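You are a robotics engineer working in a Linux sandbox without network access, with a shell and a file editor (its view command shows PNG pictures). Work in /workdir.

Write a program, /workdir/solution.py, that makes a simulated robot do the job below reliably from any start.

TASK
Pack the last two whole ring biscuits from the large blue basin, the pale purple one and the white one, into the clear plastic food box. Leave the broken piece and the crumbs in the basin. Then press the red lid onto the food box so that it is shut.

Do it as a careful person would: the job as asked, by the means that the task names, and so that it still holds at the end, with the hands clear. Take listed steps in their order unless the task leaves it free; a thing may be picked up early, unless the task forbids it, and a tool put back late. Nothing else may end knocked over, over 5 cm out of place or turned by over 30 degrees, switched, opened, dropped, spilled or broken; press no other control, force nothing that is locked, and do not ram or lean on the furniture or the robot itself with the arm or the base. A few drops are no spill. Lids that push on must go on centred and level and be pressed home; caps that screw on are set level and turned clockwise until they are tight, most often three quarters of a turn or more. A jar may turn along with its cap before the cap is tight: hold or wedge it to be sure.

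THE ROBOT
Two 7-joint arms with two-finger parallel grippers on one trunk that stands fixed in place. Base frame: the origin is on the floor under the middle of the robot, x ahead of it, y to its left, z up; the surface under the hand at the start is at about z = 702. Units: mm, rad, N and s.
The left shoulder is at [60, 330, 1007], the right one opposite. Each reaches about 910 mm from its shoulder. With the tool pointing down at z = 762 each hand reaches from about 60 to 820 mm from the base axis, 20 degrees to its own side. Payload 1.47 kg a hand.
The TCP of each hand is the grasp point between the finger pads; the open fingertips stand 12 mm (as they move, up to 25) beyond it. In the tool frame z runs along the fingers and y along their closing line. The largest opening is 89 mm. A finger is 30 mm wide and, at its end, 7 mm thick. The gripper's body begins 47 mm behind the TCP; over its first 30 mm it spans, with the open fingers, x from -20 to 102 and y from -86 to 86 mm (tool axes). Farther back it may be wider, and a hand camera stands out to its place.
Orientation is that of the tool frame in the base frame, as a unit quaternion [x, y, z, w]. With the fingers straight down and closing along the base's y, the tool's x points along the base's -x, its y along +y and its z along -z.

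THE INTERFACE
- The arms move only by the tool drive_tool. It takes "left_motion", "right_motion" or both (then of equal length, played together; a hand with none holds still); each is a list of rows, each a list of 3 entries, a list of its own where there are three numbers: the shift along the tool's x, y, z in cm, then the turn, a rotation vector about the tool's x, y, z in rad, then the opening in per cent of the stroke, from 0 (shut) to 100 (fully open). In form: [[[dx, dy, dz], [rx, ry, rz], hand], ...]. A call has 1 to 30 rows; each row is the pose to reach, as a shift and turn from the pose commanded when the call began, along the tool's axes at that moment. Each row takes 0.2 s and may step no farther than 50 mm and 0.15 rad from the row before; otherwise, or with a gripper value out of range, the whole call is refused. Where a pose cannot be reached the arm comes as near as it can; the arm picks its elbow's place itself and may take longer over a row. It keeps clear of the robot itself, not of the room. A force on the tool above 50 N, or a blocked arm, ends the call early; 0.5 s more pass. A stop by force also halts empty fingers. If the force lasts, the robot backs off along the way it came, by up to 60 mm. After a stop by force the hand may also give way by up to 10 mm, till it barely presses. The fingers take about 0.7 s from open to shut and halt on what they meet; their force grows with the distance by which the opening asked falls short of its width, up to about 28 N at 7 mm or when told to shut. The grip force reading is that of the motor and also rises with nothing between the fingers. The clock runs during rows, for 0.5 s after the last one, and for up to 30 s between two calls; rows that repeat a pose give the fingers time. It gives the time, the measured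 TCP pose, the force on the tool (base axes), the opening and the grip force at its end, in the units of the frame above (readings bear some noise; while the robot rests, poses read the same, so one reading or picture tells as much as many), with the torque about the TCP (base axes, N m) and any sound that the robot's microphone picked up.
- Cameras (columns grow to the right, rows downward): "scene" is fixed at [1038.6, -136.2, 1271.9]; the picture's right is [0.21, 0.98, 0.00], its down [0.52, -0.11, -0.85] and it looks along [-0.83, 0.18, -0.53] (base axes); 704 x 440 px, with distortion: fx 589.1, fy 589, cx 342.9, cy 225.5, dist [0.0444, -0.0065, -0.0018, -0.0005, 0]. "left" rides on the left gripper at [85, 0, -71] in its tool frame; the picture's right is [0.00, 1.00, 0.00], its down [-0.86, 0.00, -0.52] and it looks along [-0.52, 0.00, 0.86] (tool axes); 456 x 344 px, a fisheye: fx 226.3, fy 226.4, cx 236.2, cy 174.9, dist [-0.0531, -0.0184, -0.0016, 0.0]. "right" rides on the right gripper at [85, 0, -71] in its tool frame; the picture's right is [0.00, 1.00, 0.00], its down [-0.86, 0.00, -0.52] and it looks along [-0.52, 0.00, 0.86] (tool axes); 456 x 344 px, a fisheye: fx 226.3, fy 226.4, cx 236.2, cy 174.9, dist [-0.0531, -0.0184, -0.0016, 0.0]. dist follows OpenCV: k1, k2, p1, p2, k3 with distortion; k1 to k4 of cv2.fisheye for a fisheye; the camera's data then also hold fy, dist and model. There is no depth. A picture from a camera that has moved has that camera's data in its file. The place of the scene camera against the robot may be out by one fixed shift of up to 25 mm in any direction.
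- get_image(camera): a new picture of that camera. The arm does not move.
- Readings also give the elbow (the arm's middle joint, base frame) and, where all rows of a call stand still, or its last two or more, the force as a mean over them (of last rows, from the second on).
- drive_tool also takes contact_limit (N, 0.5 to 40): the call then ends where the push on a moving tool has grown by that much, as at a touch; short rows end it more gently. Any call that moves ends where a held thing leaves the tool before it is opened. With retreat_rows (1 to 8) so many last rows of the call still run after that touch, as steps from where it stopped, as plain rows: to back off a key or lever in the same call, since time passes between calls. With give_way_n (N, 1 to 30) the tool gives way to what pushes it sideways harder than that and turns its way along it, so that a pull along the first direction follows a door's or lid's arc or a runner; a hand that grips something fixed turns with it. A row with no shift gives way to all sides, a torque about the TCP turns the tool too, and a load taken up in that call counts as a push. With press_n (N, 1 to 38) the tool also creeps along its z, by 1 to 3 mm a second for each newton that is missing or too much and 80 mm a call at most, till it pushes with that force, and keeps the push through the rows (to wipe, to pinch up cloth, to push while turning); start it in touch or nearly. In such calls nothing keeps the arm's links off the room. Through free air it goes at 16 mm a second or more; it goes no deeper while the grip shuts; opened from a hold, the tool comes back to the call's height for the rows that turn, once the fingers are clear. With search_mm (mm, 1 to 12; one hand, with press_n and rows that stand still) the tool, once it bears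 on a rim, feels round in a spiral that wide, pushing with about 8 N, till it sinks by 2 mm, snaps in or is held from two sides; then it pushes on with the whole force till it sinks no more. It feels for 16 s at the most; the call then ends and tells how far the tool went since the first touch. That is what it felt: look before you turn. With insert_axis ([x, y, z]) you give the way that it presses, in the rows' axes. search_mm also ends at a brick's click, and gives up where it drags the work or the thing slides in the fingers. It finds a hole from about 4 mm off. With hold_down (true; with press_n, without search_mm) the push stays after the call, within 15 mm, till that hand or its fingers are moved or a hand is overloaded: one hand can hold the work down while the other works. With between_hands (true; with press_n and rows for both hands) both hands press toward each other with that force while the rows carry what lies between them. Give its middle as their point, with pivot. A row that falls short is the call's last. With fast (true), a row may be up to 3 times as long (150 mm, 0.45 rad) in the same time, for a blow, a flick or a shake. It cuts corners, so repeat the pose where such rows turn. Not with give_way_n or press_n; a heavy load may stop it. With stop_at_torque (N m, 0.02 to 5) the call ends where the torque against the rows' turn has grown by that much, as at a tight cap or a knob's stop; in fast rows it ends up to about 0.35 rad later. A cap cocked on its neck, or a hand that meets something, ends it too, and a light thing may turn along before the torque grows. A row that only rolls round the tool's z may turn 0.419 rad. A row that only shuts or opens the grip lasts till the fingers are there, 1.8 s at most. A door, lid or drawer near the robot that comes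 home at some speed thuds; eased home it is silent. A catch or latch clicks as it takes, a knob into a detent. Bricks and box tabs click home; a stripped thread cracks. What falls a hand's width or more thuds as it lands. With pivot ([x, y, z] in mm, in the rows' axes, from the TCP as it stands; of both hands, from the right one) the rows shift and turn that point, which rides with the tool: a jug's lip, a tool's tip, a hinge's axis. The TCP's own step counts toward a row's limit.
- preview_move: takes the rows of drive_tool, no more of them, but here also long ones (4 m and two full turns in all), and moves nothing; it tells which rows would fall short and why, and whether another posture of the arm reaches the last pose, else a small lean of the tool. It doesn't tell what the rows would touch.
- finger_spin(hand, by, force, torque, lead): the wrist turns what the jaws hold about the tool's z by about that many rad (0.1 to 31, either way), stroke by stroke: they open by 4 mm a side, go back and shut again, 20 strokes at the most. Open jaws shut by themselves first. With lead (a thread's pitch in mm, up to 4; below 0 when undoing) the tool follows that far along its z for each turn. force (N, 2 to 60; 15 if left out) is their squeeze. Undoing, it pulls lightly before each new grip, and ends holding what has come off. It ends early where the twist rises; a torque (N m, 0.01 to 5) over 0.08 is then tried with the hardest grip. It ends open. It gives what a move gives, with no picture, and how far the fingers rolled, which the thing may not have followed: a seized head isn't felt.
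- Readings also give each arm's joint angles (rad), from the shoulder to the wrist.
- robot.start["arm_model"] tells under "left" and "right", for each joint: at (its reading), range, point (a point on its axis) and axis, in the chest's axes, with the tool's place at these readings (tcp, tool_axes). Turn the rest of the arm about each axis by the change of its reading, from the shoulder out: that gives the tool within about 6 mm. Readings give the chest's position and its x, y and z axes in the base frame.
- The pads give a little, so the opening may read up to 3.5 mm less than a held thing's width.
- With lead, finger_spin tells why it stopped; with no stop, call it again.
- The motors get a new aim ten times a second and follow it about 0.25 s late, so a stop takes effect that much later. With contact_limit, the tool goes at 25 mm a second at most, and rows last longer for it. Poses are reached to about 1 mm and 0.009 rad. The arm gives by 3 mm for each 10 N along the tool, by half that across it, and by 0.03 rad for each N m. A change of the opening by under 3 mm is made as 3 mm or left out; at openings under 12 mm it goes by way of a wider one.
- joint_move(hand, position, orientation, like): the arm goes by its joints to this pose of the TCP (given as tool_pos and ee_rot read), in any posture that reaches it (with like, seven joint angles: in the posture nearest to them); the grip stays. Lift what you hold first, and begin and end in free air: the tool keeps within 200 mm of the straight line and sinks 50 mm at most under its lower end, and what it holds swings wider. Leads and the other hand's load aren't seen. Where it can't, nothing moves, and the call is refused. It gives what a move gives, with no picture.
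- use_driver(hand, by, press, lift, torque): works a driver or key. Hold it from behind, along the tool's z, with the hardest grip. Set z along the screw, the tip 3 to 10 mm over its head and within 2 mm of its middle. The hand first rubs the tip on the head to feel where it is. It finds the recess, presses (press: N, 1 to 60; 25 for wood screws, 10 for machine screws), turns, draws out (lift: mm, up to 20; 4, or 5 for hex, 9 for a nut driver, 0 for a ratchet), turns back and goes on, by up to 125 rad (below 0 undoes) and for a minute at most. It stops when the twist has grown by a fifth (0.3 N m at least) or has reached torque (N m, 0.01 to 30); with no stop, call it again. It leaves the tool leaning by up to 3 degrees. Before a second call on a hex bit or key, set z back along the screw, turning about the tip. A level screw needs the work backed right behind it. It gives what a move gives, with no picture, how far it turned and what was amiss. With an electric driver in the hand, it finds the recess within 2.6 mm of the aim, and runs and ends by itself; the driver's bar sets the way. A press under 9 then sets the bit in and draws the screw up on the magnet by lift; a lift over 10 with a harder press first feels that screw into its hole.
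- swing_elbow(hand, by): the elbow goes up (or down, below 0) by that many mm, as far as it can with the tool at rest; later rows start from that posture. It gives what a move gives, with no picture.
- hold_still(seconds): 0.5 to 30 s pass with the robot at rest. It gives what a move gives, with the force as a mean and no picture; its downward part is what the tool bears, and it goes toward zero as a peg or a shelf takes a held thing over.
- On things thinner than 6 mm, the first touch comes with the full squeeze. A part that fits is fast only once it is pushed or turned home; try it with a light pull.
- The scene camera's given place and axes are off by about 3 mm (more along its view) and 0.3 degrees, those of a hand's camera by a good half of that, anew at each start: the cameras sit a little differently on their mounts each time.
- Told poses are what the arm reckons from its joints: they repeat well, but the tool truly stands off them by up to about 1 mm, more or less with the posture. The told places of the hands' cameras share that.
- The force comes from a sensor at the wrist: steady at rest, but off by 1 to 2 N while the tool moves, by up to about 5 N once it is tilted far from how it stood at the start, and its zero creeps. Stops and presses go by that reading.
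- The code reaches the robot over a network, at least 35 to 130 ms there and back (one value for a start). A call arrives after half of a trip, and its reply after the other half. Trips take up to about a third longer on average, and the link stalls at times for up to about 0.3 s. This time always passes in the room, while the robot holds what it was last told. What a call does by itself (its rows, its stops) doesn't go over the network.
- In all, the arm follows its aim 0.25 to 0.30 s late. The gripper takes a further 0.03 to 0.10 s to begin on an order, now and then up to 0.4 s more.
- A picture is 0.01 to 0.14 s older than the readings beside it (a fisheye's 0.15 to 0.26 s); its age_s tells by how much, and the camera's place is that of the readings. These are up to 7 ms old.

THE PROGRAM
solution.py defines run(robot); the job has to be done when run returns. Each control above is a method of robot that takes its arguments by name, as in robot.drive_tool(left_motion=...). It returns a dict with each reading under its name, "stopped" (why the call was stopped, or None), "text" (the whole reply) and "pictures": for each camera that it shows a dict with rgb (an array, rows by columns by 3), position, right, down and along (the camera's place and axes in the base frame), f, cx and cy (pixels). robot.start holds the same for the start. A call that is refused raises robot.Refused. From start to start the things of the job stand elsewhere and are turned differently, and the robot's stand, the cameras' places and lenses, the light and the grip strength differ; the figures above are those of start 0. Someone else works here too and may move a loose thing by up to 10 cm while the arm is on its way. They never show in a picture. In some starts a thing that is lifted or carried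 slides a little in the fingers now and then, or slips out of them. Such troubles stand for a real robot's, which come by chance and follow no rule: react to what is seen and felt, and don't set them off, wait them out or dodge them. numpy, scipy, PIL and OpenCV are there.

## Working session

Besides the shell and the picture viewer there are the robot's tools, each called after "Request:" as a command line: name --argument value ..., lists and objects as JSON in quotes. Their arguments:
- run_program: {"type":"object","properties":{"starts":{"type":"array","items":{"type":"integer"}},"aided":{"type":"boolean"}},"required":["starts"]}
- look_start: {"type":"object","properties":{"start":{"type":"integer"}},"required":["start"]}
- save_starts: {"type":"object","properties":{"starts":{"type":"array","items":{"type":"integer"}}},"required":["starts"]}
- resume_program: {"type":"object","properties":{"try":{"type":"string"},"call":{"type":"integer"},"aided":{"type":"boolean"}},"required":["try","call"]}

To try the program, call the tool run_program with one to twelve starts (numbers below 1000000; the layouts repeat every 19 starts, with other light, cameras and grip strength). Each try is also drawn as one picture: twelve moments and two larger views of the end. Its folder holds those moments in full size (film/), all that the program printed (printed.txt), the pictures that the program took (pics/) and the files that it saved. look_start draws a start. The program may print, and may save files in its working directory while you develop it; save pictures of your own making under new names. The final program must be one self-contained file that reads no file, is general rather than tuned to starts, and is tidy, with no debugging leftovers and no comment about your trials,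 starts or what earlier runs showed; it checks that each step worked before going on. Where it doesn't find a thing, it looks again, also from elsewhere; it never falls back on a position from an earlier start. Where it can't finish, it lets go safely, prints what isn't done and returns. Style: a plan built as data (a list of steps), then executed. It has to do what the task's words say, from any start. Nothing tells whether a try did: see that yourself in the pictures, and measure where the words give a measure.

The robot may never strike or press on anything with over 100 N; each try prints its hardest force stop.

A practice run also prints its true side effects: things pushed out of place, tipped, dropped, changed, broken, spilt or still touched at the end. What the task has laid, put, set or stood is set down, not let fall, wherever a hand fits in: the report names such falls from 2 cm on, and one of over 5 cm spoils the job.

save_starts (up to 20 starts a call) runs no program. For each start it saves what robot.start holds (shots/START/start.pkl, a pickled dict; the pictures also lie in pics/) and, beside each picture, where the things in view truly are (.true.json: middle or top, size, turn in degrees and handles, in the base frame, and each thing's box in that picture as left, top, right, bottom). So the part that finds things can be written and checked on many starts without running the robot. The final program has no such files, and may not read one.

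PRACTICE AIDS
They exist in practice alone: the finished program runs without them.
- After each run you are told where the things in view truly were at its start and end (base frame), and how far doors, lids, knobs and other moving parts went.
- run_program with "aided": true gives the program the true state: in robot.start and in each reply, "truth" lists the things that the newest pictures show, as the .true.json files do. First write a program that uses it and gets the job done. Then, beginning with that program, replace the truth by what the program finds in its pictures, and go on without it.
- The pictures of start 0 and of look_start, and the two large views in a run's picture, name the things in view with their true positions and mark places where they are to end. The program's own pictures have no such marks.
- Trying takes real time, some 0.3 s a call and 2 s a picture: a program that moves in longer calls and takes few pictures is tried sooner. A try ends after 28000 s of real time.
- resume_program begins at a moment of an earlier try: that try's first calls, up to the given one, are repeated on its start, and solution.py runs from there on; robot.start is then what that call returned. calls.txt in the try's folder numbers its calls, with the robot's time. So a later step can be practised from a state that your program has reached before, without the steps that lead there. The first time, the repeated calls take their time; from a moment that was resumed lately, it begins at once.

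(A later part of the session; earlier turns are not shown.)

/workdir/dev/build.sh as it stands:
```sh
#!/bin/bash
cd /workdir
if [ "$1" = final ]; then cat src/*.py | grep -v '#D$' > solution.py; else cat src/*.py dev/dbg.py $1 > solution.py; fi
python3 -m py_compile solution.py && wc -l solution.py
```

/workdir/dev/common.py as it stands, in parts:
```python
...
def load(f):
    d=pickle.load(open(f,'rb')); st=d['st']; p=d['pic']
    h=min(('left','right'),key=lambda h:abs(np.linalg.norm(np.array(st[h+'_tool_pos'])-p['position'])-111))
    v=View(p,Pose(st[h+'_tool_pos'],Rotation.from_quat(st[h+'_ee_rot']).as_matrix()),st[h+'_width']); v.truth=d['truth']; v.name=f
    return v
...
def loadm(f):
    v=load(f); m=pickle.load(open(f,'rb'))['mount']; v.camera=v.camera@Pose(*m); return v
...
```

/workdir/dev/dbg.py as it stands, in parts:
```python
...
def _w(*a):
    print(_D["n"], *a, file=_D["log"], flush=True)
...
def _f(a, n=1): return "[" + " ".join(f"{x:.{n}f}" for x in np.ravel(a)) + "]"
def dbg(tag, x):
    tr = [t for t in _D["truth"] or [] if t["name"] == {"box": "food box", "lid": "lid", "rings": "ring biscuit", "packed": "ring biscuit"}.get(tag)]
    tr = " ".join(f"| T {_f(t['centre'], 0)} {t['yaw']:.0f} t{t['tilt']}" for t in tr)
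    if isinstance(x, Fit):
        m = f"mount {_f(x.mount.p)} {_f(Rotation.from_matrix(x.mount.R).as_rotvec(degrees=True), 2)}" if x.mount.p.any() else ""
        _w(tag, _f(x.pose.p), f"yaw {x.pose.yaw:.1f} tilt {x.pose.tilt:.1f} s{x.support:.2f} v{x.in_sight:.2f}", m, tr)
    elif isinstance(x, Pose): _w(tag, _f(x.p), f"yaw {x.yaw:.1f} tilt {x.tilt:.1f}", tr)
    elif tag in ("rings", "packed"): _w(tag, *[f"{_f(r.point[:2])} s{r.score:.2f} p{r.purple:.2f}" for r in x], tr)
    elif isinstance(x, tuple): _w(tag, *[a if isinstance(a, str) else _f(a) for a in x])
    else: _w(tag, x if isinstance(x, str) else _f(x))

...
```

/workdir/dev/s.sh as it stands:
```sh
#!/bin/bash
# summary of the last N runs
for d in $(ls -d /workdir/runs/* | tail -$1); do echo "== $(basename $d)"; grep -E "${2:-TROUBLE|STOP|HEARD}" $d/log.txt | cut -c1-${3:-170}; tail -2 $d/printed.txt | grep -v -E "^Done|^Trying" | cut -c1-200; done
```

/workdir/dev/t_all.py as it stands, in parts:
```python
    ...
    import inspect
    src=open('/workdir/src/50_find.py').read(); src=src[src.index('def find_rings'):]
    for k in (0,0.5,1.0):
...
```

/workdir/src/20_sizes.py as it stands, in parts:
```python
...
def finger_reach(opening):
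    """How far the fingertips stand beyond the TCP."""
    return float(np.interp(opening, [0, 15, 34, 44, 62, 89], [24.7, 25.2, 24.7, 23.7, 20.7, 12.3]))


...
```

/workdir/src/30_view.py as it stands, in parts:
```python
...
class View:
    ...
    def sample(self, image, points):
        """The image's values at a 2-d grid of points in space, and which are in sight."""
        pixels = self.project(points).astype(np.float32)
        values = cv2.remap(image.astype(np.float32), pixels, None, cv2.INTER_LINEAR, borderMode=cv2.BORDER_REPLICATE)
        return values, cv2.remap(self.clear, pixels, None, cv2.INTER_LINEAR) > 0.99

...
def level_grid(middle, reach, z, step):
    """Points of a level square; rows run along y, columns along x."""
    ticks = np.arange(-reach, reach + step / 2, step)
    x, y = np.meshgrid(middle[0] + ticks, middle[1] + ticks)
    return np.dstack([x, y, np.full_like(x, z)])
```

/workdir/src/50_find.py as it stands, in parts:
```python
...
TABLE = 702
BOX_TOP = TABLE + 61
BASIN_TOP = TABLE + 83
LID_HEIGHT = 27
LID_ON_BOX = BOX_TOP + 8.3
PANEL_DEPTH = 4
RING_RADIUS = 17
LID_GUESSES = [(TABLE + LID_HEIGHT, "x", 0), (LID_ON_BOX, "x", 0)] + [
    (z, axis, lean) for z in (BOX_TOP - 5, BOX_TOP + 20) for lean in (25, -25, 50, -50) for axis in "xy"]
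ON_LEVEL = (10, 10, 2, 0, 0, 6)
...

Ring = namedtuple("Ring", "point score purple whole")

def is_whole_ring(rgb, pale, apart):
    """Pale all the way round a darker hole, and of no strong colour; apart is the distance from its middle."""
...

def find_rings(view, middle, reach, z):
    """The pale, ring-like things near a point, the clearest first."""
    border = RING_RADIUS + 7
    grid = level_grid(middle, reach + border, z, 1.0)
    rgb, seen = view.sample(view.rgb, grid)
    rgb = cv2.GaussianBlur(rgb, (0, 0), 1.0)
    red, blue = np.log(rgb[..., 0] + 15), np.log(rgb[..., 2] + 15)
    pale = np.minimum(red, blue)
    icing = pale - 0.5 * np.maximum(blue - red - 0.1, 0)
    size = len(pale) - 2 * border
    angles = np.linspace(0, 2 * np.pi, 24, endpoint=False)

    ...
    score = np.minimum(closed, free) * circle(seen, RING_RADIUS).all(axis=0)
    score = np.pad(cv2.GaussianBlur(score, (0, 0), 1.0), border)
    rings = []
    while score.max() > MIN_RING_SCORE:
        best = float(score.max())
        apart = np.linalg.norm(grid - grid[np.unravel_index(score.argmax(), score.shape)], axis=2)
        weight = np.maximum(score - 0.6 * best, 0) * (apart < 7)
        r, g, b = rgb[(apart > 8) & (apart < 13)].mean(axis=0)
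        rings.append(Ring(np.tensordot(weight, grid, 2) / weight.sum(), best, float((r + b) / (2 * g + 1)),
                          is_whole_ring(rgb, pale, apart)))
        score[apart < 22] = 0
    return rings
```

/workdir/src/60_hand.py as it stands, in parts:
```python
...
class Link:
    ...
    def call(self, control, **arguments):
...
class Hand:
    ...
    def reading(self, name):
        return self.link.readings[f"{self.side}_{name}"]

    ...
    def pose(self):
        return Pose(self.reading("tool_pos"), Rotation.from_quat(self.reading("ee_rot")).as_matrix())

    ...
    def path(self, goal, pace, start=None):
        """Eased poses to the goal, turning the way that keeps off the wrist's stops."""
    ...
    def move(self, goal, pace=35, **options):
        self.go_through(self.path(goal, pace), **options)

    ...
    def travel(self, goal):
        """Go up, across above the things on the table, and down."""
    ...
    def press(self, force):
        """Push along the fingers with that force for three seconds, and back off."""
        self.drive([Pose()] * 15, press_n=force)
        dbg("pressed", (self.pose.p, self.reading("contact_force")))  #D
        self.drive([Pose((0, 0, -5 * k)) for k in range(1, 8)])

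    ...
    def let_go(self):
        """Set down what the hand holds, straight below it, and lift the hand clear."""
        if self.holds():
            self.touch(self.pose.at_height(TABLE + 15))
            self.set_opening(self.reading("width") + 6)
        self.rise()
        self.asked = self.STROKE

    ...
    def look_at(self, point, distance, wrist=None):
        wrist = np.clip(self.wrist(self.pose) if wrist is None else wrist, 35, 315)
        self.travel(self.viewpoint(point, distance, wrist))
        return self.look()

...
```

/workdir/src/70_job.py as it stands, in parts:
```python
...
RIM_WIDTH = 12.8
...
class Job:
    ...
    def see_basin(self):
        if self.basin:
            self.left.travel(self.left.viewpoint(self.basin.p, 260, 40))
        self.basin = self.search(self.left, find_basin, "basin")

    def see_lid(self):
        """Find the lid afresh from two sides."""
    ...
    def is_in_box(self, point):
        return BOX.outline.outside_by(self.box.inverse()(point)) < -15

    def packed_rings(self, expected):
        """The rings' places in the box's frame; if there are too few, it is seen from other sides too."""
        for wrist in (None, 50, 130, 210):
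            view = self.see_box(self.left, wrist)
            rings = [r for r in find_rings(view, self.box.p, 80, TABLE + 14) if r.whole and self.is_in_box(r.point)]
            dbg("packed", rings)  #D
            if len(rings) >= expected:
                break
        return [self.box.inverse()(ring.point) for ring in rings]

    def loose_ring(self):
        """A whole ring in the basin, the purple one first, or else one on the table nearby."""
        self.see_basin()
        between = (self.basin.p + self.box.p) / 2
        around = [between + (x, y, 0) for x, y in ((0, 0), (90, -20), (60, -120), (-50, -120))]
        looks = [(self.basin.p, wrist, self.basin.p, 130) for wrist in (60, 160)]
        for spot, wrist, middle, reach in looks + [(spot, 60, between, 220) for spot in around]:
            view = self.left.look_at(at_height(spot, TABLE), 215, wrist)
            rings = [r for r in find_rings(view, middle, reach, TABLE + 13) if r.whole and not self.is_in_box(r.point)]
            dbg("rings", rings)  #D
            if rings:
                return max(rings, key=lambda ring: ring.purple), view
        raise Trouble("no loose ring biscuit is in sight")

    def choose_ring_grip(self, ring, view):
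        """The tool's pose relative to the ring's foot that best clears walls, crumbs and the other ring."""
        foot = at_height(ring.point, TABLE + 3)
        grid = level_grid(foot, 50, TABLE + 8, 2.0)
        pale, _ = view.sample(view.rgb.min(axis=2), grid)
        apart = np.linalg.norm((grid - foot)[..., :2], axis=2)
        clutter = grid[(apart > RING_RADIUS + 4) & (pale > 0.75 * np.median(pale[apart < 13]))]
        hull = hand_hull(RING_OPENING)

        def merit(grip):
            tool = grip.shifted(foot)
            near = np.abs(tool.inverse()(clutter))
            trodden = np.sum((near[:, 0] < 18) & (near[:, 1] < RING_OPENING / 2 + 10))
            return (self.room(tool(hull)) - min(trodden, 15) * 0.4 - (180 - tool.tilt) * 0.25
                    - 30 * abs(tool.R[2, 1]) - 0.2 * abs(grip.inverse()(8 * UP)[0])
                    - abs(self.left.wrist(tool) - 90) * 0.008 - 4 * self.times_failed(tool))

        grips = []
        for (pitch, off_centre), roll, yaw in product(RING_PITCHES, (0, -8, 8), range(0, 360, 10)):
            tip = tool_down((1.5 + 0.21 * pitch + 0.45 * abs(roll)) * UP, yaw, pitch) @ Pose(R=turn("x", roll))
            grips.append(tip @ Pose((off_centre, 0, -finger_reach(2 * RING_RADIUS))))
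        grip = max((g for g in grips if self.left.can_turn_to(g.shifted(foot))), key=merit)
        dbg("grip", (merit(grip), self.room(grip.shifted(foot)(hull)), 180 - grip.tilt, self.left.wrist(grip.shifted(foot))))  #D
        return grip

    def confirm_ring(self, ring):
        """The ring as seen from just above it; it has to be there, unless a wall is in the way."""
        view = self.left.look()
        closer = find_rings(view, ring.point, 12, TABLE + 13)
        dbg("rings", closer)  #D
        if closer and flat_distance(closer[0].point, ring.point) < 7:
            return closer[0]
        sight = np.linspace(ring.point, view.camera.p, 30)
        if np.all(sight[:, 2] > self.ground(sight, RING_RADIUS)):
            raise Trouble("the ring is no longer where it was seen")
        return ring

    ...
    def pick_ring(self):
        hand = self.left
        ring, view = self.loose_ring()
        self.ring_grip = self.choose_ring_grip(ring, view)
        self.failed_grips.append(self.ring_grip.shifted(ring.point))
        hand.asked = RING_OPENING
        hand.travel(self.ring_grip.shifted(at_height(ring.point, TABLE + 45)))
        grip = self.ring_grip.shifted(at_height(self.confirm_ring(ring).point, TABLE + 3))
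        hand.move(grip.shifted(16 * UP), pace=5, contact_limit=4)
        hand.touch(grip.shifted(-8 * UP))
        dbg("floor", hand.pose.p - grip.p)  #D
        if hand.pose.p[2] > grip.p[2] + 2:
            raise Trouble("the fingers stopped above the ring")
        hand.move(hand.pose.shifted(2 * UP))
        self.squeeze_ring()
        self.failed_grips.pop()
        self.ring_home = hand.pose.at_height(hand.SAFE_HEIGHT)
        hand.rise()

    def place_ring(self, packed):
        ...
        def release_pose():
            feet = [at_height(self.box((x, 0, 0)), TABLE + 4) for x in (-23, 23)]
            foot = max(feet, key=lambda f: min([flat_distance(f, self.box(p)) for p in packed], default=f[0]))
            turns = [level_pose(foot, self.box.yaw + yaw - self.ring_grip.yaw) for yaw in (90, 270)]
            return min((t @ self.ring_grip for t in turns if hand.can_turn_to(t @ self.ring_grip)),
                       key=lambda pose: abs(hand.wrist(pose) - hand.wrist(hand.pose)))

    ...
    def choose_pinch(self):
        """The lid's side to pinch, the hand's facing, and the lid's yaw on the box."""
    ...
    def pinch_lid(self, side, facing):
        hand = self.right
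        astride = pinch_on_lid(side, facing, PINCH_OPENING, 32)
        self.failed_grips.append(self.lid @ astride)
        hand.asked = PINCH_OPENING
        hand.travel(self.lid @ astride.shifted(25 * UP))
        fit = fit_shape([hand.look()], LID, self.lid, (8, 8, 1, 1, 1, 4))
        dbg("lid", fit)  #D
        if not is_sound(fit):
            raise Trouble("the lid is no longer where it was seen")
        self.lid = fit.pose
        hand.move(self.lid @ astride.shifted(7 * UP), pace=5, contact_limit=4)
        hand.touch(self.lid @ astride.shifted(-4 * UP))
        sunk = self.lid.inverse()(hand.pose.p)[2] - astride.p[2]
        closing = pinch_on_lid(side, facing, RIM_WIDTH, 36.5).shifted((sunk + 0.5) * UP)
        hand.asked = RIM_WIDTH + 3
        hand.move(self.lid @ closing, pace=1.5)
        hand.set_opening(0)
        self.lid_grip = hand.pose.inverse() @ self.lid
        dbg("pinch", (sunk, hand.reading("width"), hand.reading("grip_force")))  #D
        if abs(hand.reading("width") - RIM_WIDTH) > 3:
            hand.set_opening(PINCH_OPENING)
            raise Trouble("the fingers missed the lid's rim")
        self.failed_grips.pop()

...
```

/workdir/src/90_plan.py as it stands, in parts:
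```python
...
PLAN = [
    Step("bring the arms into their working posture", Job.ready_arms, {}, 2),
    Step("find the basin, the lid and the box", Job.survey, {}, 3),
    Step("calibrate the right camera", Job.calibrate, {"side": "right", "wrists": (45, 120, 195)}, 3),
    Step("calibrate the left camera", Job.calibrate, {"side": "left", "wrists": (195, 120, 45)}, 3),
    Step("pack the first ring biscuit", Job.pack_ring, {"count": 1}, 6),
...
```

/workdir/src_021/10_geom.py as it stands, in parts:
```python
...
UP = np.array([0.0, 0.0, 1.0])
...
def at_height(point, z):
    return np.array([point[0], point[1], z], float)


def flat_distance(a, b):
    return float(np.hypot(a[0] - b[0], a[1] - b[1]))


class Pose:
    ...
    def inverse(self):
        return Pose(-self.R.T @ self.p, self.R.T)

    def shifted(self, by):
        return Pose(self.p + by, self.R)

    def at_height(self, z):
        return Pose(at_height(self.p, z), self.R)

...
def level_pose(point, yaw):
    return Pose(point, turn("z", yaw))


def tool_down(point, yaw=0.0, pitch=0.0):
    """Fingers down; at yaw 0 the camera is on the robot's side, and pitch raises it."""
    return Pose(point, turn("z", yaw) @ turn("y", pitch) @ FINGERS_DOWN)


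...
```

```bash
cd /workdir && python3 - <<'E'
import glob,pickle,re
for f in sorted(glob.glob('runs/04[12]*/log.txt')):
    L=[l for l in open(f) if ' down ' in l][-1]
    n=int(L.split()[0])+2
    st=pickle.load(open(f.replace('log.txt',f'v{n:03d}.pkl'),'rb'))['st']
    print(f.split('/')[1],L.strip(),st['right_contact_force'])
E
cat > dev/x_latch.py <<'E'

def tr(job):
    r = job.link.call("get_image", camera="right")
    return " ".join(f"{t['name']} {_f(t['centre'])} t{t['tilt']}" for t in r["truth"] if t["name"] in ("lid", "food box"))

def run(robot):
    robot.start.setdefault("arm_model", {"left": {"point": [[60,330,1007]]}, "right": {"point": [[60,-330,1007]]}})
    job = Job(robot)
    hand = job.right
    job.lid = level_pose((538, 46, 771), -20); job.box = job.lid.at_height(BOX_TOP); job.basin = level_pose((550, 260, BASIN_TOP), 0)
    job.see_lid()
    hand.asked = 0
    for x, f in ((0, 36), (45, 30), (-45, 30)):
        p = tool_down(job.lid((x, 0, finger_reach(0) - PANEL_DEPTH + 4)), job.lid.yaw + 180)
        hand.travel(p); hand.press(f); _w(tr(job))
    hand.let_go(); job.see_lid()
    side, facing, yaw = job.choose_pinch()
    job.pinch_lid(side, facing)
    for k in range(4):
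        hand.move(hand.pose.shifted(3 * UP), pace=2); _w("lift", tr(job), hand.reading("contact_force"))
E
dev/build.sh dev/x_latch.py
```

```text
041_start200 122 down [0.3 -0.2 -0.8] yaw -0.2 tilt 0.3 [-0.1, 0.1, 0.8]
041_start201 122 down [-0.1 0.5 0.6] yaw -0.2 tilt 0.5 [0.0, -0.2, 0.8]
041_start202 122 down [0.3 -0.2 -1.0] yaw 0.2 tilt 0.3 [0.1, -0.5, 0.2]
041_start203 122 down [0.6 0.4 -1.0] yaw 0.0 tilt 0.3 [-0.1, -0.1, 0.6]
041_start204 122 down [0.2 0.6 -0.8] yaw 0.3 tilt 0.3 [-0.2, -0.2, 0.6]
041_start205 144 down [0.3 0.5 0.4] yaw 0.1 tilt 0.4 [-0.1, -0.3, 1.1]
041_start206 122 down [-0.4 -0.4 0.2] yaw 0.0 tilt 0.1 [-1.1, 0.2, 0.3]
041_start207 122 down [-0.4 0.3 -1.1] yaw 0.3 tilt 0.2 [-0.1, -0.4, 1.4]
041_start208 143 down [0.2 -0.1 -0.4] yaw -0.0 tilt 0.2 [0.3, 0.6, 1.2]
041_start209 122 down [-0.1 0.5 0.2] yaw 0.2 tilt 0.2 [-0.4, -0.6, 0.5]
041_start210 122 down [-0.2 0.4 -0.4] yaw 0.1 tilt 0.4 [0.1, 0.1, 0.5]
041_start211 122 down [-0.2 -0.1 0.1] yaw 0.1 tilt 0.1 [0.1, 0.1, 0.0]
042_start0 160 down [0.2 -0.0 -0.7] yaw 0.1 tilt 0.1 [0.2, -0.3, 0.2]
042_start11 158 down [-0.1 0.6 1.5] yaw 0.2 tilt 0.2 [-0.1, 0.6, 0.3]
042_start14 182 down [0.6 -0.4 -1.2] yaw -0.3 tilt 0.4 [-0.2, -0.2, 0.0]
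042_start2 160 down [-0.2 0.3 0.5] yaw 0.0 tilt 0.1 [0.5, 0.3, 1.1]
042_start3 182 down [0.1 0.9 -1.1] yaw 0.0 tilt 0.2 [-0.7, -1.1, 1.2]
042_start4 161 down [0.1 -0.6 -1.3] yaw 0.0 tilt 0.2 [-0.2, 0.0, -0.3]
042_start6 161 down [0.4 -0.2 1.1] yaw 0.1 tilt 0.2 [0.0, -0.1, 0.7]
042_start8 162 down [-0.1 0.4 -0.6] yaw 0.2 tilt 0.3 [-0.2, 0.0, 0.6]
1183 solution.py
```

Request:
resume_program --try "042_start4" --call 183 --aided true

```text
start 4: the program ran to its end; ended at 404 s after 47 calls; force stops 0; side effects: food box/cap is still touched; picture: runs/043_start4/film.png
truly, at the start (base frame, mm): ring biscuit middle [595.0, 260.0, 712.0], turned -90.0 degrees; food box middle [537.0, 47.0, 732.0], turned -20.0 degrees; ring biscuit middle [535.0, 250.0, 711.0], turned -90.0 degrees; large serving basin middle [550.0, 260.0, 743.0], turned -90.0 degrees; lid middle [550.0, -130.0, 720.0], turned -90.0 degrees; broken biscuit middle [498.0, 292.0, 709.0], turned -92.0 degrees; icing crumb middle [486.0, 309.0, 708.0], turned -92.0 degrees; icing crumb middle [495.0, 265.0, 707.0], turned -92.0 degrees; taped biscuit carton middle [856.0, 261.0, 822.0], turned -88.0 degrees
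truly, at the end (base frame, mm): ring biscuit middle [564.0, 38.0, 725.0], turned 159.0 degrees; food box middle [540.0, 47.0, 744.0], turned -20.0 degrees; ring biscuit middle [519.0, 53.0, 724.0], turned -97.0 degrees; lid middle [540.0, 48.0, 774.0], turned -20.0 degrees; large serving basin middle [550.0, 260.0, 743.0], turned -90.0 degrees; icing crumb middle [495.0, 265.0, 707.0], turned -92.0 degrees; icing crumb middle [486.0, 309.0, 708.0], turned -92.0 degrees; broken biscuit middle [498.0, 292.0, 709.0], turned -92.0 degrees; taped biscuit carton middle [856.0, 261.0, 822.0], turned -88.0 degrees
```

```bash
cd /workdir && cut -c1-190 runs/043_start4/log.txt
```

```text
6 lid [538.3 48.4 769.3] yaw -19.6 tilt 0.0 s1.00 v0.97  | T [539 46 763] -20 t0
9 pressed [543.8 52.8 790.0] [-8.1 -6.3 34.8]
11 food box [539.0 46.0 732.0] t0 lid [540.0 47.0 763.0] t0
15 pressed [585.1 36.0 789.9] [-7.4 -5.2 30.4]
17 food box [540.0 47.0 732.0] t0 lid [540.0 47.0 763.0] t0
21 pressed [500.0 67.7 789.9] [-6.1 -5.8 30.3]
23 MOVED ring biscuit [562 37 713] 159.0 -> [565 39 713] 160.0 t 0
23 MOVED food box [538 46 732] -20.0 -> [541 48 732] -20.0 t 0
23 MOVED ring biscuit [517 52 712] -96.0 -> [520 54 712] -96.0 t 0
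23 MOVED lid [539 46 763] -20.0 -> [541 49 763] -20.0 t 0
23 food box [541.0 48.0 732.0] t0 lid [541.0 49.0 763.0] t0
30 lid [541.0 50.8 769.3] yaw -19.4 tilt 0.1 s1.00 v0.96  | T [541 49 763] -20 t0
35 lid [539.5 49.3 768.9] yaw -19.6 tilt 0.7 s1.00 v0.76  | T [541 49 763] -20 t0
39 pinch [1.1] [12.7] [28.5]
41 lift food box [541.0 48.0 735.0] t0 lid [541.0 48.0 765.0] t0 [0.0, 0.1, -1.7]
43 MOVED ring biscuit [565 39 713] 160.0 -> [564 38 719] 159.0 t 0
43 MOVED food box [541 48 732] -20.0 -> [540 47 738] -20.0 t 0
43 MOVED ring biscuit [520 54 712] -96.0 -> [519 53 718] -97.0 t 0
43 MOVED lid [541 49 763] -20.0 -> [541 48 768] -20.0 t 0
43 lift food box [540.0 47.0 738.0] t0 lid [541.0 48.0 768.0] t0 [-0.2, 0.1, -1.8]
45 lift food box [540.0 47.0 741.0] t0 lid [540.0 48.0 771.0] t0 [-0.2, 0.2, -1.8]
47 MOVED ring biscuit [564 38 719] 159.0 -> [564 38 725] 159.0 t 0
47 MOVED food box [540 47 738] -20.0 -> [540 47 744] -20.0 t 0
47 MOVED ring biscuit [519 53 718] -97.0 -> [519 53 724] -97.0 t 0
47 MOVED lid [541 48 768] -20.0 -> [540 48 774] -20.0 t 0
47 lift food box [540.0 47.0 744.0] t0 lid [540.0 48.0 774.0] t0 [0.0, 0.2, -1.8]
```

```bash
cd /workdir && for f in runs/02[019]*/log.txt runs/034*/log.txt runs/04[12]*/log.txt; do echo "$(basename $(dirname $f)) slips=$(grep -c 'STOP.*left the tool' $f) $(grep ' set ' $f | awk '{printf "%s%s ", $5, $6}') rows $(grep 'STOP.*left the tool' $f | awk '{printf "%s ", $6}')"; done | column -c 200
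```

```text
bash: column: command not found
```

```bash
cd /workdir && for f in runs/029*/log.txt runs/034*/log.txt runs/04[12]*/log.txt; do echo "$(basename $(dirname $f)) slips=$(grep -c 'STOP.*left the tool' $f) $(grep ' set ' $f | awk '{printf "%s%s ", $5, $6}') rows $(grep 'STOP.*left the tool' $f | awk '{printf "%s ", $6}')"; done
```

```text
029_start10 slips=0 -0.5][7.1] -0.6][4.4]  rows 
029_start13 slips=0 -1.4][8.8] 2.3][6.1]  rows 
029_start16 slips=2 -0.6][9.4] -0.8][3.2]  rows 8 6 
029_start17 slips=0 -0.8][5.9] -0.7][4.9]  rows 
029_start18 slips=0 -0.4][6.6] -0.3][3.7]  rows 
029_start3 slips=0 -0.3][4.9] -0.5][5.0]  rows 
034_start100 slips=0 -0.8][6.4] -0.3][4.8]  rows 
034_start101 slips=0 -0.5][6.1] -0.4][3.7]  rows 
034_start102 slips=0 -0.2][5.8] -0.5][7.6]  rows 
034_start103 slips=4 -0.4][9.5] -0.8][2.8]  rows 7 21 13 7 
034_start104 slips=1 -0.3][4.7] -0.5][5.6]  rows 6 
034_start105 slips=0 -0.8][5.8] -0.5][4.6]  rows 
034_start106 slips=0 -1.0][5.0] -0.2][4.8]  rows 
034_start107 slips=0 -0.7][3.4] -0.4][3.8]  rows 
034_start108 slips=0 -0.5][6.2] -0.5][5.1]  rows 
034_start109 slips=0 0.0][5.9] 3.6][3.1]  rows 
034_start110 slips=0 -0.9][5.2] -0.5][2.4]  rows 
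034_start111 slips=0 -0.4][8.3] -0.5][3.6]  rows 
041_start200 slips=0 -0.1][7.3] -0.4][4.0]  rows 
041_start201 slips=0 -1.7][5.1] -0.7][5.2]  rows 
041_start202 slips=0 -0.8][7.5] -0.8][6.2]  rows 
041_start203 slips=0 -0.3][8.6] 0.3][5.2]  rows 
041_start204 slips=0 -0.2][7.1] -0.4][3.4]  rows 
041_start205 slips=1 -0.2][6.4] -0.1][3.8]  rows 6 
041_start206 slips=0 -0.2][6.2] -0.6][4.1]  rows 
041_start207 slips=0 -0.4][9.3] -0.5][8.0]  rows 
041_start208 slips=1 -0.5][4.1] -0.7][2.9]  rows 8 
041_start209 slips=0 0.4][6.1] 0.3][4.4]  rows 
041_start210 slips=0 -0.6][7.2] -0.6][5.3]  rows 
041_start211 slips=0 -0.3][6.9] -0.5][3.3]  rows 
042_start0 slips=0 0.3][9.1] -0.1][4.2]  rows 
042_start11 slips=0 -0.3][7.2] -0.2][3.8]  rows 
042_start14 slips=1 -0.7][4.5] -0.5][4.0]  rows 6 
042_start2 slips=0 -0.2][5.8] -0.3][3.5]  rows 
042_start3 slips=1 -0.6][3.9] -0.5][3.0]  rows 9 
042_start4 slips=0 -0.2][5.6] -0.2][3.5]  rows 
042_start6 slips=0 -0.9][5.6] -1.0][4.7]  rows 
042_start8 slips=0 -0.8][6.9] -0.7][7.3]  rows 
```

```bash
cd /workdir && cp -r src dev/src_before_rim && python3 - <<'E'
def sub(p, pairs):
    s=open(p).read()
    for a,b in pairs:
        assert s.count(a)==1,(a,s.count(a))
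        s=s.replace(a,b)
    open(p,'w').write(s)
sub('src/50_find.py',[
('RING_RADIUS = 17\n','RING_RADIUS = 17\nRING_HEIGHT = 10\n'),
('BASIN_TOP = TABLE + 83\n','BOX_BOTTOM = TABLE + 4\nBASIN_TOP = TABLE + 83\nBASIN_BOTTOM = TABLE + 3\n'),
('"point score purple whole"','"foot score purple whole"'),
('''def find_rings(view, middle, reach, z):
    """The pale, ring-like things near a point, the clearest first."""''','''def find_rings(view, middle, reach):
    """The pale, ring-like things that lie near a point and at its height, the clearest first."""'''),
('level_grid(middle, reach + border, z, 1.0)','level_grid(middle, reach + border, middle[2] + RING_HEIGHT, 1.0)'),
('''        rings.append(Ring(np.tensordot(weight, grid, 2) / weight.sum(), best, float((r + b) / (2 * g + 1)),
                          is_whole_ring(rgb, pale, apart)))
''','''        foot = at_height(np.tensordot(weight, grid, 2) / weight.sum(), middle[2])
        rings.append(Ring(foot, best, float((r + b) / (2 * g + 1)), is_whole_ring(rgb, pale, apart)))
'''),
])
sub('src/70_job.py',[
('''            rings = [r for r in find_rings(view, self.box.p, 80, TABLE + 14) if r.whole and self.is_in_box(r.point)]
''','''            rings = [ring for ring in find_rings(view, at_height(self.box.p, BOX_BOTTOM), 80)
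                     if ring.whole and self.is_in_box(ring.foot)]
'''),
('self.box.inverse()(ring.point) for','self.box.inverse()(ring.foot) for'),
('''or else one on the table nearby."""
        self.see_basin()
        between = (self.basin.p + self.box.p) / 2
        around = [between + (x, y, 0) for x, y in ((0, 0), (90, -20), (60, -120), (-50, -120))]
        looks = [(self.basin.p, wrist, self.basin.p, 130) for wrist in (60, 160)]
        for spot, wrist, middle, reach in looks + [(spot, 60, between, 220) for spot in around]:
            view = self.left.look_at(at_height(spot, TABLE), 215, wrist)
            rings = [r for r in find_rings(view, middle, reach, TABLE + 13) if r.whole and not self.is_in_box(r.point)]
''','''or else one on its rim or on the table nearby."""
        self.see_basin()
        bottom = at_height(self.basin.p, BASIN_BOTTOM)
        between = at_height((self.basin.p + self.box.p) / 2, TABLE + 1)
        looks = [(bottom, 130, (0, 0), 60), (bottom, 130, (0, 0), 160), (self.basin.p, 145, (0, 0), 60)]
        looks += [(between, 220, aside, 60) for aside in ((0, 0), (90, -20), (60, -120), (-50, -120))]
        for middle, reach, aside, wrist in looks:
            view = self.left.look_at(middle + at_height(aside, 0), 212, wrist)
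            rings = [ring for ring in find_rings(view, middle, reach) if ring.whole and not self.is_in_box(ring.foot)]
'''),
('''        foot = at_height(ring.point, TABLE + 3)
        grid = level_grid(foot, 50, TABLE + 8, 2.0)
''','''        foot = ring.foot
        grid = level_grid(foot, 50, foot[2] + RING_HEIGHT / 2, 2.0)
'''),
('''find_rings(view, ring.point, 12, TABLE + 13)''','''find_rings(view, ring.foot, 12)'''),
('flat_distance(closer[0].point, ring.point)','flat_distance(closer[0].foot, ring.foot)'),
('np.linspace(ring.point, view.camera.p, 30)','np.linspace(ring.foot + RING_HEIGHT * UP, view.camera.p, 30)'),
('self.ring_grip.shifted(ring.point))','self.ring_grip.shifted(ring.foot))'),
('self.ring_grip.shifted(at_height(ring.point, TABLE + 45))','self.ring_grip.shifted(ring.foot + 42 * UP)'),
('at_height(self.confirm_ring(ring).point, TABLE + 3)','self.confirm_ring(ring).foot'),
('at_height(self.box((x, 0, 0)), TABLE + 4)','at_height(self.box((x, 0, 0)), BOX_BOTTOM)'),
('''        hand.asked = RIM_WIDTH + 3
''','''        self.lid_grip = closing.inverse()
        hand.asked = RIM_WIDTH + 3
'''),
('''        self.lid_grip = hand.pose.inverse() @ self.lid
''',''),
])
sub('dev/dbg.py',[('r.point[:2]','r.foot')])
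E
grep -n "\.point\b" src/*.py; cat dev/x_res.py; cat > dev/x_res2.py <<'E'

del PLAN[6:8]; del PLAN[2]
_run2 = run
def run(robot):
    robot.start.setdefault("arm_model", {"left": {"point": [[60,330,1007]]}, "right": {"point": [[60,-330,1007]]}})
    _run2(robot)
E
dev/build.sh dev/x_res2.py; grep INJECT runs/040*/log.txt; python3 -c "
import pickle,glob
d=pickle.load(open(sorted(glob.glob('shots/*/start.pkl'))[0],'rb')); print(d['arm_model']['left']['point'][0])"
```

```text
def _run(robot):
    robot.start.setdefault("arm_model", {"left": {"point": [[60,330,1007]]}, "right": {"point": [[60,-330,1007]]}})
    job = Job(robot)
    job.right.mount = nudged(Pose(), np.array(MOUNT))
    job.box = level_pose((432.3, 98.3, 763), -6.2)
    job.basin = level_pose((550, 260, 785), -90)
    job.lid_home = level_pose((445, -8, 729), -22)
    for n in (6, 7, 8): carry_out(job, n)
MOUNT = [0.1, 3.0, 0.5, -0.17, 0.0, 0.0]
1174 solution.py
runs/040_start1/log.txt:42 INJECT 5 15 [547.5 146.9 829.9]
runs/040_start1/log.txt:98 INJECT 4 8 [463.3 98.0 830.1]
runs/040_start12/log.txt:42 INJECT 3 9 [567.9 77.9 829.9]
runs/040_start12/log.txt:164 INJECT 10 18 [499.5 43.6 829.9]
runs/040_start17/log.txt:42 INJECT 2 10 [524.6 106.0 830.5]
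runs/040_start17/log.txt:99 INJECT 3 7 [456.9 46.7 830.0]
runs/040_start5/log.txt:42 INJECT 1 10 [589.0 238.8 830.4]
runs/040_start5/log.txt:98 INJECT 2 8 [533.0 183.6 830.1]
runs/040_start7/log.txt:42 INJECT 2 10 [574.1 163.4 830.1]
runs/040_start7/log.txt:100 INJECT 4 8 [487.0 88.9 830.0]
runs/040_start9/log.txt:42 INJECT 7 11 [550.6 135.1 830.1]
[60.0, 330.0, 0.0]
```

```bash
cd /workdir && sed -i 's|/ 2, TABLE + 1)|/ 2, TABLE)|' src/70_job.py && dev/build.sh dev/x_res2.py
```

```text
1174 solution.py
```

Request:
resume_program --try "040_start1" --call 102 --aided true

```text
start 1: the program ran to its end; ended at 394 s after 188 calls; force stops 0; side effects: none; picture: runs/044_start1/film.png
truly, at the start (base frame, mm): ring biscuit middle [595.0, 210.0, 712.0], turned -90.0 degrees; food box middle [450.0, 39.0, 732.0], turned -176.0 degrees; ring biscuit middle [535.0, 200.0, 711.0], turned -90.0 degrees; large serving basin middle [550.0, 210.0, 743.0], turned -90.0 degrees; broken biscuit middle [498.0, 242.0, 709.0], turned -92.0 degrees; icing crumb middle [486.0, 259.0, 708.0], turned -92.0 degrees; icing crumb middle [495.0, 215.0, 707.0], turned -92.0 degrees; icing crumb middle [502.0, 260.0, 708.0], turned -93.0 degrees; lid middle [550.0, -180.0, 720.0], turned -90.0 degrees; taped biscuit carton middle [856.0, 211.0, 822.0], turned -88.0 degrees
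truly, at the end (base frame, mm): ring biscuit middle [473.0, 38.0, 713.0], turned 109.0 degrees; food box middle [450.0, 39.0, 732.0], turned -176.0 degrees; ring biscuit middle [480.0, 119.0, 791.0], turned -94.0 degrees; icing crumb middle [486.0, 259.0, 708.0], turned -92.0 degrees; icing crumb middle [502.0, 260.0, 708.0], turned -93.0 degrees; large serving basin middle [550.0, 210.0, 743.0], turned -90.0 degrees; broken biscuit middle [498.0, 242.0, 709.0], turned -92.0 degrees; icing crumb middle [493.0, 218.0, 707.0], turned -84.0 degrees; lid middle [550.0, -180.0, 720.0], turned -90.0 degrees; tongs middle [525.0, -690.0, 717.0], turned 2.0 degrees
Trying to pack the second ring biscuit: no loose ring biscuit is in sight
Trying to pack the second ring biscuit: no loose ring biscuit is in sight
Trying to pack the second ring biscuit: no loose ring biscuit is in sight
Trying to pack the second ring biscuit: no loose ring biscuit is in sight
Trying to pack the second ring biscuit: no loose ring biscuit is in sight
Trying to pack the second ring biscuit: no loose ring biscuit is in sight
Not done: pack the second ring biscuit
```

Request:
resume_program --try "040_start17" --call 103 --aided true

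```text
start 17: the program ran to its end; ended at 260 s after 63 calls; force stops 0; side effects: none; picture: runs/045_start17/film.png
truly, at the start (base frame, mm): ring biscuit middle [545.0, 160.0, 712.0], turned -90.0 degrees; food box middle [456.0, -43.0, 732.0], turned 143.0 degrees; ring biscuit middle [485.0, 150.0, 711.0], turned -90.0 degrees; large serving basin middle [500.0, 160.0, 743.0], turned -90.0 degrees; broken biscuit middle [448.0, 192.0, 709.0], turned -92.0 degrees; icing crumb middle [445.0, 165.0, 707.0], turned -92.0 degrees; icing crumb middle [436.0, 209.0, 708.0], turned -92.0 degrees; lid middle [500.0, -230.0, 720.0], turned -90.0 degrees; taped biscuit carton middle [806.0, 161.0, 822.0], turned -88.0 degrees
truly, at the end (base frame, mm): ring biscuit middle [471.0, -63.0, 713.0], turned -120.0 degrees; food box middle [456.0, -43.0, 732.0], turned 143.0 degrees; ring biscuit middle [438.0, -28.0, 712.0], turned -109.0 degrees; lid middle [500.0, -230.0, 720.0], turned -90.0 degrees; icing crumb middle [436.0, 209.0, 708.0], turned -92.0 degrees; large serving basin middle [500.0, 160.0, 743.0], turned -90.0 degrees; broken biscuit middle [448.0, 192.0, 709.0], turned -92.0 degrees; icing crumb middle [445.0, 165.0, 707.0], turned -92.0 degrees; serving spoon middle [501.0, 696.0, 718.0], turned -89.0 degrees
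Done: both ring biscuits are in the food box, and its lid has snapped shut.
```

```bash
cd /workdir && dev/s.sh 2 "rings|grip|floor|squeeze|set|TROUBLE|HEARD|MOVED large" 150
```

```text
== 044_start1
33 rings | T [473 38 713] 109 t180 | T [480 119 791] -94 t0
36 rings | T [473 38 713] 109 t180 | T [480 119 791] -94 t0
39 rings | T [473 38 713] 109 t180 | T [480 119 791] -94 t0
42 rings | T [473 38 713] 109 t180 | T [480 119 791] -94 t0
45 rings | T [473 38 713] 109 t180 | T [480 119 791] -94 t0
48 rings | T [473 38 713] 109 t180 | T [480 119 791] -94 t0
51 rings | T [473 38 713] 109 t180 | T [480 119 791] -94 t0
51 TROUBLE no loose ring biscuit is in sight
60 rings | T [473 38 713] 109 t180 | T [480 119 791] -94 t0
63 rings | T [473 38 713] 109 t180 | T [480 119 791] -94 t0
66 rings | T [473 38 713] 109 t180 | T [480 119 791] -94 t0
69 rings | T [473 38 713] 109 t180 | T [480 119 791] -94 t0
72 rings | T [473 38 713] 109 t180 | T [480 119 791] -94 t0
75 rings | T [473 38 713] 109 t180 | T [480 119 791] -94 t0
78 rings | T [473 38 713] 109 t180 | T [480 119 791] -94 t0
78 TROUBLE no loose ring biscuit is in sight
87 rings | T [473 38 713] 109 t180 | T [480 119 791] -94 t0
90 rings | T [473 38 713] 109 t180 | T [480 119 791] -94 t0
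93 rings | T [473 38 713] 109 t180 | T [480 119 791] -94 t0
96 rings | T [473 38 713] 109 t180 | T [480 119 791] -94 t0
99 rings | T [473 38 713] 109 t180 | T [480 119 791] -94 t0
102 rings | T [473 38 713] 109 t180 | T [480 119 791] -94 t0
105 rings | T [473 38 713] 109 t180 | T [480 119 791] -94 t0
105 TROUBLE no loose ring biscuit is in sight
114 rings | T [473 38 713] 109 t180 | T [480 119 791] -94 t0
117 rings | T [473 38 713] 109 t180 | T [480 119 791] -94 t0
120 rings | T [473 38 713] 109 t180 | T [480 119 791] -94 t0
123 rings | T [473 38 713] 109 t180 | T [480 119 791] -94 t0
126 rings | T [473 38 713] 109 t180 | T [480 119 791] -94 t0
129 rings | T [473 38 713] 109 t180 | T [480 119 791] -94 t0
132 rings | T [473 38 713] 109 t180 | T [480 119 791] -94 t0
132 TROUBLE no loose ring biscuit is in sight
141 rings | T [473 38 713] 109 t180 | T [480 119 791] -94 t0
144 rings | T [473 38 713] 109 t180 | T [480 119 791] -94 t0
147 rings | T [473 38 713] 109 t180 | T [480 119 791] -94 t0
150 rings | T [473 38 713] 109 t180 | T [480 119 791] -94 t0
153 rings | T [473 38 713] 109 t180 | T [480 119 791] -94 t0
156 rings | T [473 38 713] 109 t180 | T [480 119 791] -94 t0
159 rings | T [473 38 713] 109 t180 | T [480 119 791] -94 t0
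159 TROUBLE no loose ring biscuit is in sight
168 rings | T [473 38 713] 109 t180 | T [480 119 791] -94 t0
171 rings | T [473 38 713] 109 t180 | T [480 119 791] -94 t0
174 rings | T [473 38 713] 109 t180 | T [480 119 791] -94 t0
177 rings | T [473 38 713] 109 t180 | T [480 119 791] -94 t0
180 rings | T [473 38 713] 109 t180 | T [480 119 791] -94 t0
183 rings | T [473 38 713] 109 t180 | T [480 119 791] -94 t0
186 rings | T [473 38 713] 109 t180 | T [480 119 791] -94 t0
186 TROUBLE no loose ring biscuit is in sight
Not done: pack the second ring biscuit
== 045_start17
33 rings | T [470 -61 713] -120 t0 | T [465 76 791] -100 t0
36 rings | T [470 -61 713] -120 t0 | T [465 76 791] -100 t0
39 rings [464.2 77.6 785.0] s1.34 p0.99 | T [470 -61 713] -120 t0 | T [465 76 791] -100 t0
39 grip [8.0] [8.0] [0.0] [92.0]
42 rings [463.4 76.7 785.0] s0.91 p0.98 | T [470 -61 713] -120 t0 | T [465 76 791] -100 t0
44 floor [0.4 0.3 -2.6]
49 squeeze [31.2] [32.8] [3.4]
56 set [-0.2 0.0 1.0] [3.1]
```

```bash
cd /workdir && cat dev/common.py | head -30; cat > dev/t11.py <<'E'
import sys,pickle,numpy as np,cv2
sys.path.insert(0,'/workdir/dev')
from common import *
E
cat dev/t10.py
```

```text
import glob,pickle,json,sys,os
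sys.path.insert(0,'/workdir')
from dev.mont import mont
exec(''.join(open(f).read() for f in sorted(glob.glob('/workdir/src/[0-8]*.py'))))
def load(f):
    d=pickle.load(open(f,'rb')); st=d['st']; p=d['pic']
    h=min(('left','right'),key=lambda h:abs(np.linalg.norm(np.array(st[h+'_tool_pos'])-p['position'])-111))
    v=View(p,Pose(st[h+'_tool_pos'],Rotation.from_quat(st[h+'_ee_rot']).as_matrix()),st[h+'_width']); v.truth=d['truth']; v.name=f
    return v
def startview(s,h):
    st=pickle.load(open(f'/workdir/shots/{s}/start.pkl','rb'))
    v=View(st['pictures'][h],Pose(st[h+'_tool_pos'],Rotation.from_quat(st[h+'_ee_rot']).as_matrix()),st[h+'_width'])
    v.truth=sum([json.load(open(f'/workdir/shots/{s}/pics/000_{c}.true.json'))['things'] for c in (h,'scene')],[]); v.name=f'{s}{h}'
    return v
def T(v,name): return [t for t in v.truth if t['name']==name]
def bgr(a): return np.clip(a,0,255).astype(np.uint8)[:,:,::-1].copy()
def out(ims,cols): cv2.imwrite('/workdir/dev/a.jpg',mont(ims,cols),[1,90])
def plots(series,n,lo,hi,w=1300,h=130):
    ims=[]
    for title,pts in series:
        im=np.full((h,w,3),255,np.uint8)
        for y in range(int(lo),int(hi)+1): cv2.line(im,(0,int((hi-y)/(hi-lo)*h)),(w,int((hi-y)/(hi-lo)*h)),(0,0,0) if y==0 else (210,210,210))
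        for k,(x,y) in enumerate(pts):
            c=tuple(int(a) for a in np.random.RandomState(k).randint(0,220,3))
            for a,b in zip(x,y): cv2.circle(im,(int(a/n*w),int((hi-b)/(hi-lo)*h)),1,c,-1)
        cv2.putText(im,title,(3,12),0,.45,(0,0,0)); im[-1]=(255,0,0); ims.append(im)
    out(ims,1)
def resid(v,S,f):
    v.camera=v.camera@f.mount
    e=find_edges(v,cv2.GaussianBlur(S.image(v),(0,0),.7),S,f.pose,4)
from dev.t_all import *
test_rings(find_rings,('029','034','039'))
```

```bash
cd /workdir && cat dev/t_all.py; cat > dev/t11.py <<'E'
from dev.common import *
ims=[]
for f,mid in (('runs/044_start1/v039.pkl',(550,210,785)),('runs/045_start17/v039.pkl',(500,160,785))):
    v=loadm(f)
    print(find_rings(v,np.array(mid,float),145))
    t=[t for t in T(v,'ring biscuit') if t['centre'][2]>780][0]
    rgb,seen=v.sample(v.rgb,level_grid(t['centre'],43,795,.25))
    ims+= [bgr(v.rgb), cv2.resize(bgr(rgb*(0.5+0.5*seen[...,None])),(456,344))]
out(ims,2)
E
python3 -m dev.t11
```

```text
from dev.common import *
import re,sys
def tagged(tag,pat=('029','034','021')):
    for p in pat:
        for d in sorted(glob.glob(f'/workdir/runs/{p}_*')):
            for l in open(d+'/log.txt'):
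                w=l.split()
                if len(w)>1 and w[1]==tag and os.path.exists(f'{d}/v{int(w[0]):03d}.pkl') and 'mount' not in l: yield f'{d}/v{int(w[0]):03d}.pkl',l
def test_rings(fr,pat=('029','034','021')):
    for tag in ('rings','packed'):
        err=[];sc=[]
        for f,l in tagged(tag,pat):
            v=loadm(f); ts=T(v,'ring biscuit')
            if tag=='packed': m=np.array(T(v,'food box')[0]['centre']); reach=80
            elif v.tool.p[2]>800: m=v.tool((15,0,0)); reach=int(os.environ.get("REACH",130))
            else: m=np.array(min(ts,key=lambda t:flat_distance(t['centre'],v.tool.p))['centre']); reach=14
            rs=[r for r in fr(v,m,reach,TABLE+13.5) if r.whole or reach==14]
            for r in rs:
                d=min([flat_distance(r.point,t['centre']) for t in ts],default=99)
                if d>4.5: print('FALSE',v.name,r,d)
                else: err.append(d); sc.append(r.score)
            for t in ts:
                if flat_distance(t['centre'],m)<min(reach,90) and not any(flat_distance(r.point,t['centre'])<6 for r in rs): print('MISS',v.name,t['centre'])
        print(tag,len(err),np.percentile(err,[50,90,100]).round(2),np.percentile(sc,[0,5,50]).round(2))
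if __name__=='__main__':
    import inspect
    src=open('/workdir/src/50_find.py').read(); src=src[src.index('def find_rings'):]
    for k in (0,0.5,1.0):
        exec(src.replace("pale = np.log(np.minimum(rgb[..., 0], rgb[..., 2]) + 15)",f"R_,B_=np.log(rgb[...,0]+15),np.log(rgb[...,2]+15); pale=np.minimum(R_,B_)-{k}*np.maximum(B_-R_-0.1,0)"))
        print('k',k); test_rings(find_rings)
[Ring(foot=array([496.29309595, 219.54146   , 785.        ]), score=0.4618728458881378, purple=1.0509676933288574, whole=np.False_)]
[Ring(foot=array([464.22397513,  77.62308086, 785.        ]), score=1.3395323753356934, purple=0.9939977526664734, whole=np.True_), Ring(foot=array([444.9736076 , 170.65484929, 785.        ]), score=0.39386609196662903, purple=1.029857873916626, whole=np.False_)]
```

View /workdir/dev/a.jpg

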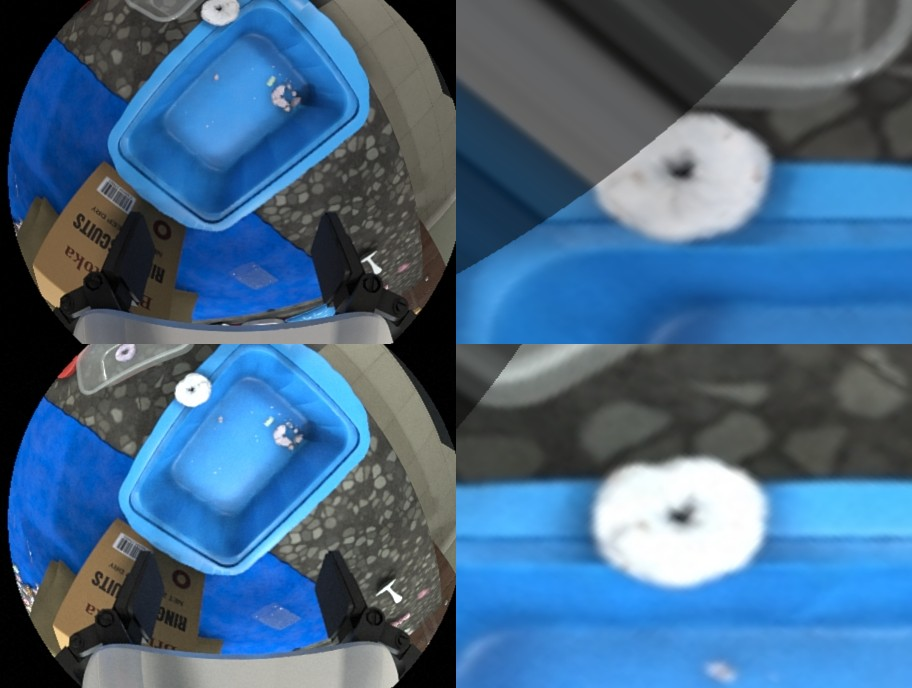

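```bash
cd /workdir && python3 - <<'E'
p='src/70_job.py'; s=open(p).read()
a=s.index('        bottom = at_height(self.basin.p, BASIN_BOTTOM)'); b=s.index('            dbg("rings", rings)')
s=s[:a]+'''        between = (self.basin.p + self.box.p) / 2
        looks = [(self.basin.p, BASIN_BOTTOM, 130, wrist) for wrist in (60, 160)] + [(between, BASIN_TOP, 90, 60)]
        looks += [(between + (x, y, 0), TABLE, 180, 60) for x, y in ((0, 0), (90, -20), (60, -120), (-50, -120))]
        for spot, level, reach, wrist in looks:
            middle = at_height(spot, level)
            view = self.left.look_at(middle, 212, wrist)
            rings = [ring for ring in find_rings(view, middle, reach) if ring.whole and not self.is_in_box(ring.foot)]
'''+s[b:]
open(p,'w').write(s)
E
cat > dev/t12.py <<'E'
from dev.common import *
import dev.common as C
rec=[]
def w(rgb,pale,apart):
    body = (apart > 8) & (apart < 14)
    ground = np.median(pale[(apart > RING_RADIUS + 2) & (apart < RING_RADIUS + 6)])
    level = (pale - ground) / max(np.median(pale[body]) - ground, 1e-3)
    colour = rgb[body].mean(axis=0)
    return (np.mean(level[body] > 0.5), level[apart < 6].min(), colour.min()/colour.max())
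C.is_whole_ring=w
from collections import defaultdict
G=defaultdict(list)
for d in sorted(glob.glob('runs/029_*')+glob.glob('runs/034_*')+glob.glob('runs/04[12]_*')+glob.glob('runs/021_*')):
    L=[l for l in open(d+'/log.txt') if l.split()[1:2]==['rings']]
    first=None
    for l in L:
        v=loadm(f"{d}/v{int(l.split()[0]):03d}.pkl")
        if v.tool.p[2]<800: continue
        m=at_height(v.tool((15,0,0)),BASIN_BOTTOM)
        for r in find_rings(v,m,130):
            q=r.foot[:2]-m[:2]
            k=min([('purple',(45,0)),('white',(-15,-10)),('broken',(-52,32))],key=lambda a:np.hypot(*(q-a[1])))
            name=k[0] if np.hypot(*(q-k[1]))<20 else 'other'
            G[name].append((*r.whole,r.score,r.purple))
for k,v in G.items():
    print(k,len(v)); print(np.percentile(v,[0,5,50,95,100],axis=0).T.round(3))
E
python3 -m dev.t12; dev/build.sh dev/x_res2.py
```

```text
white 92
[[1.    1.    1.    1.    1.   ]
 [0.093 0.157 0.286 0.392 0.459]
 [0.83  0.837 0.928 0.99  0.995]
 [1.107 1.143 1.275 1.34  1.36 ]
 [0.979 0.987 1.004 1.023 1.032]]
purple 46
[[ 0.998  1.     1.     1.     1.   ]
 [-1.325 -1.234 -0.816 -0.472 -0.353]
 [ 0.833  0.843  0.885  0.929  0.937]
 [ 0.628  0.719  0.849  0.959  0.987]
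 [ 1.059  1.067  1.085  1.107  1.115]]
broken 99
[[ 0.762  0.774  0.806  0.843  0.857]
 [-0.274 -0.247 -0.157 -0.045 -0.006]
 [ 0.769  0.781  0.873  0.955  0.975]
 [ 0.525  0.584  0.661  0.756  0.798]
 [ 1.011  1.024  1.042  1.064  1.068]]
other 74
[[ 0.65   0.692  0.962  1.     1.   ]
 [-1.308 -0.9    0.35   1.142  1.255]
 [ 0.109  0.115  0.896  0.978  0.979]
 [ 0.2    0.203  0.344  0.585  0.733]
 [ 0.895  0.948  1.06   1.209  1.229]]
1174 solution.py
```

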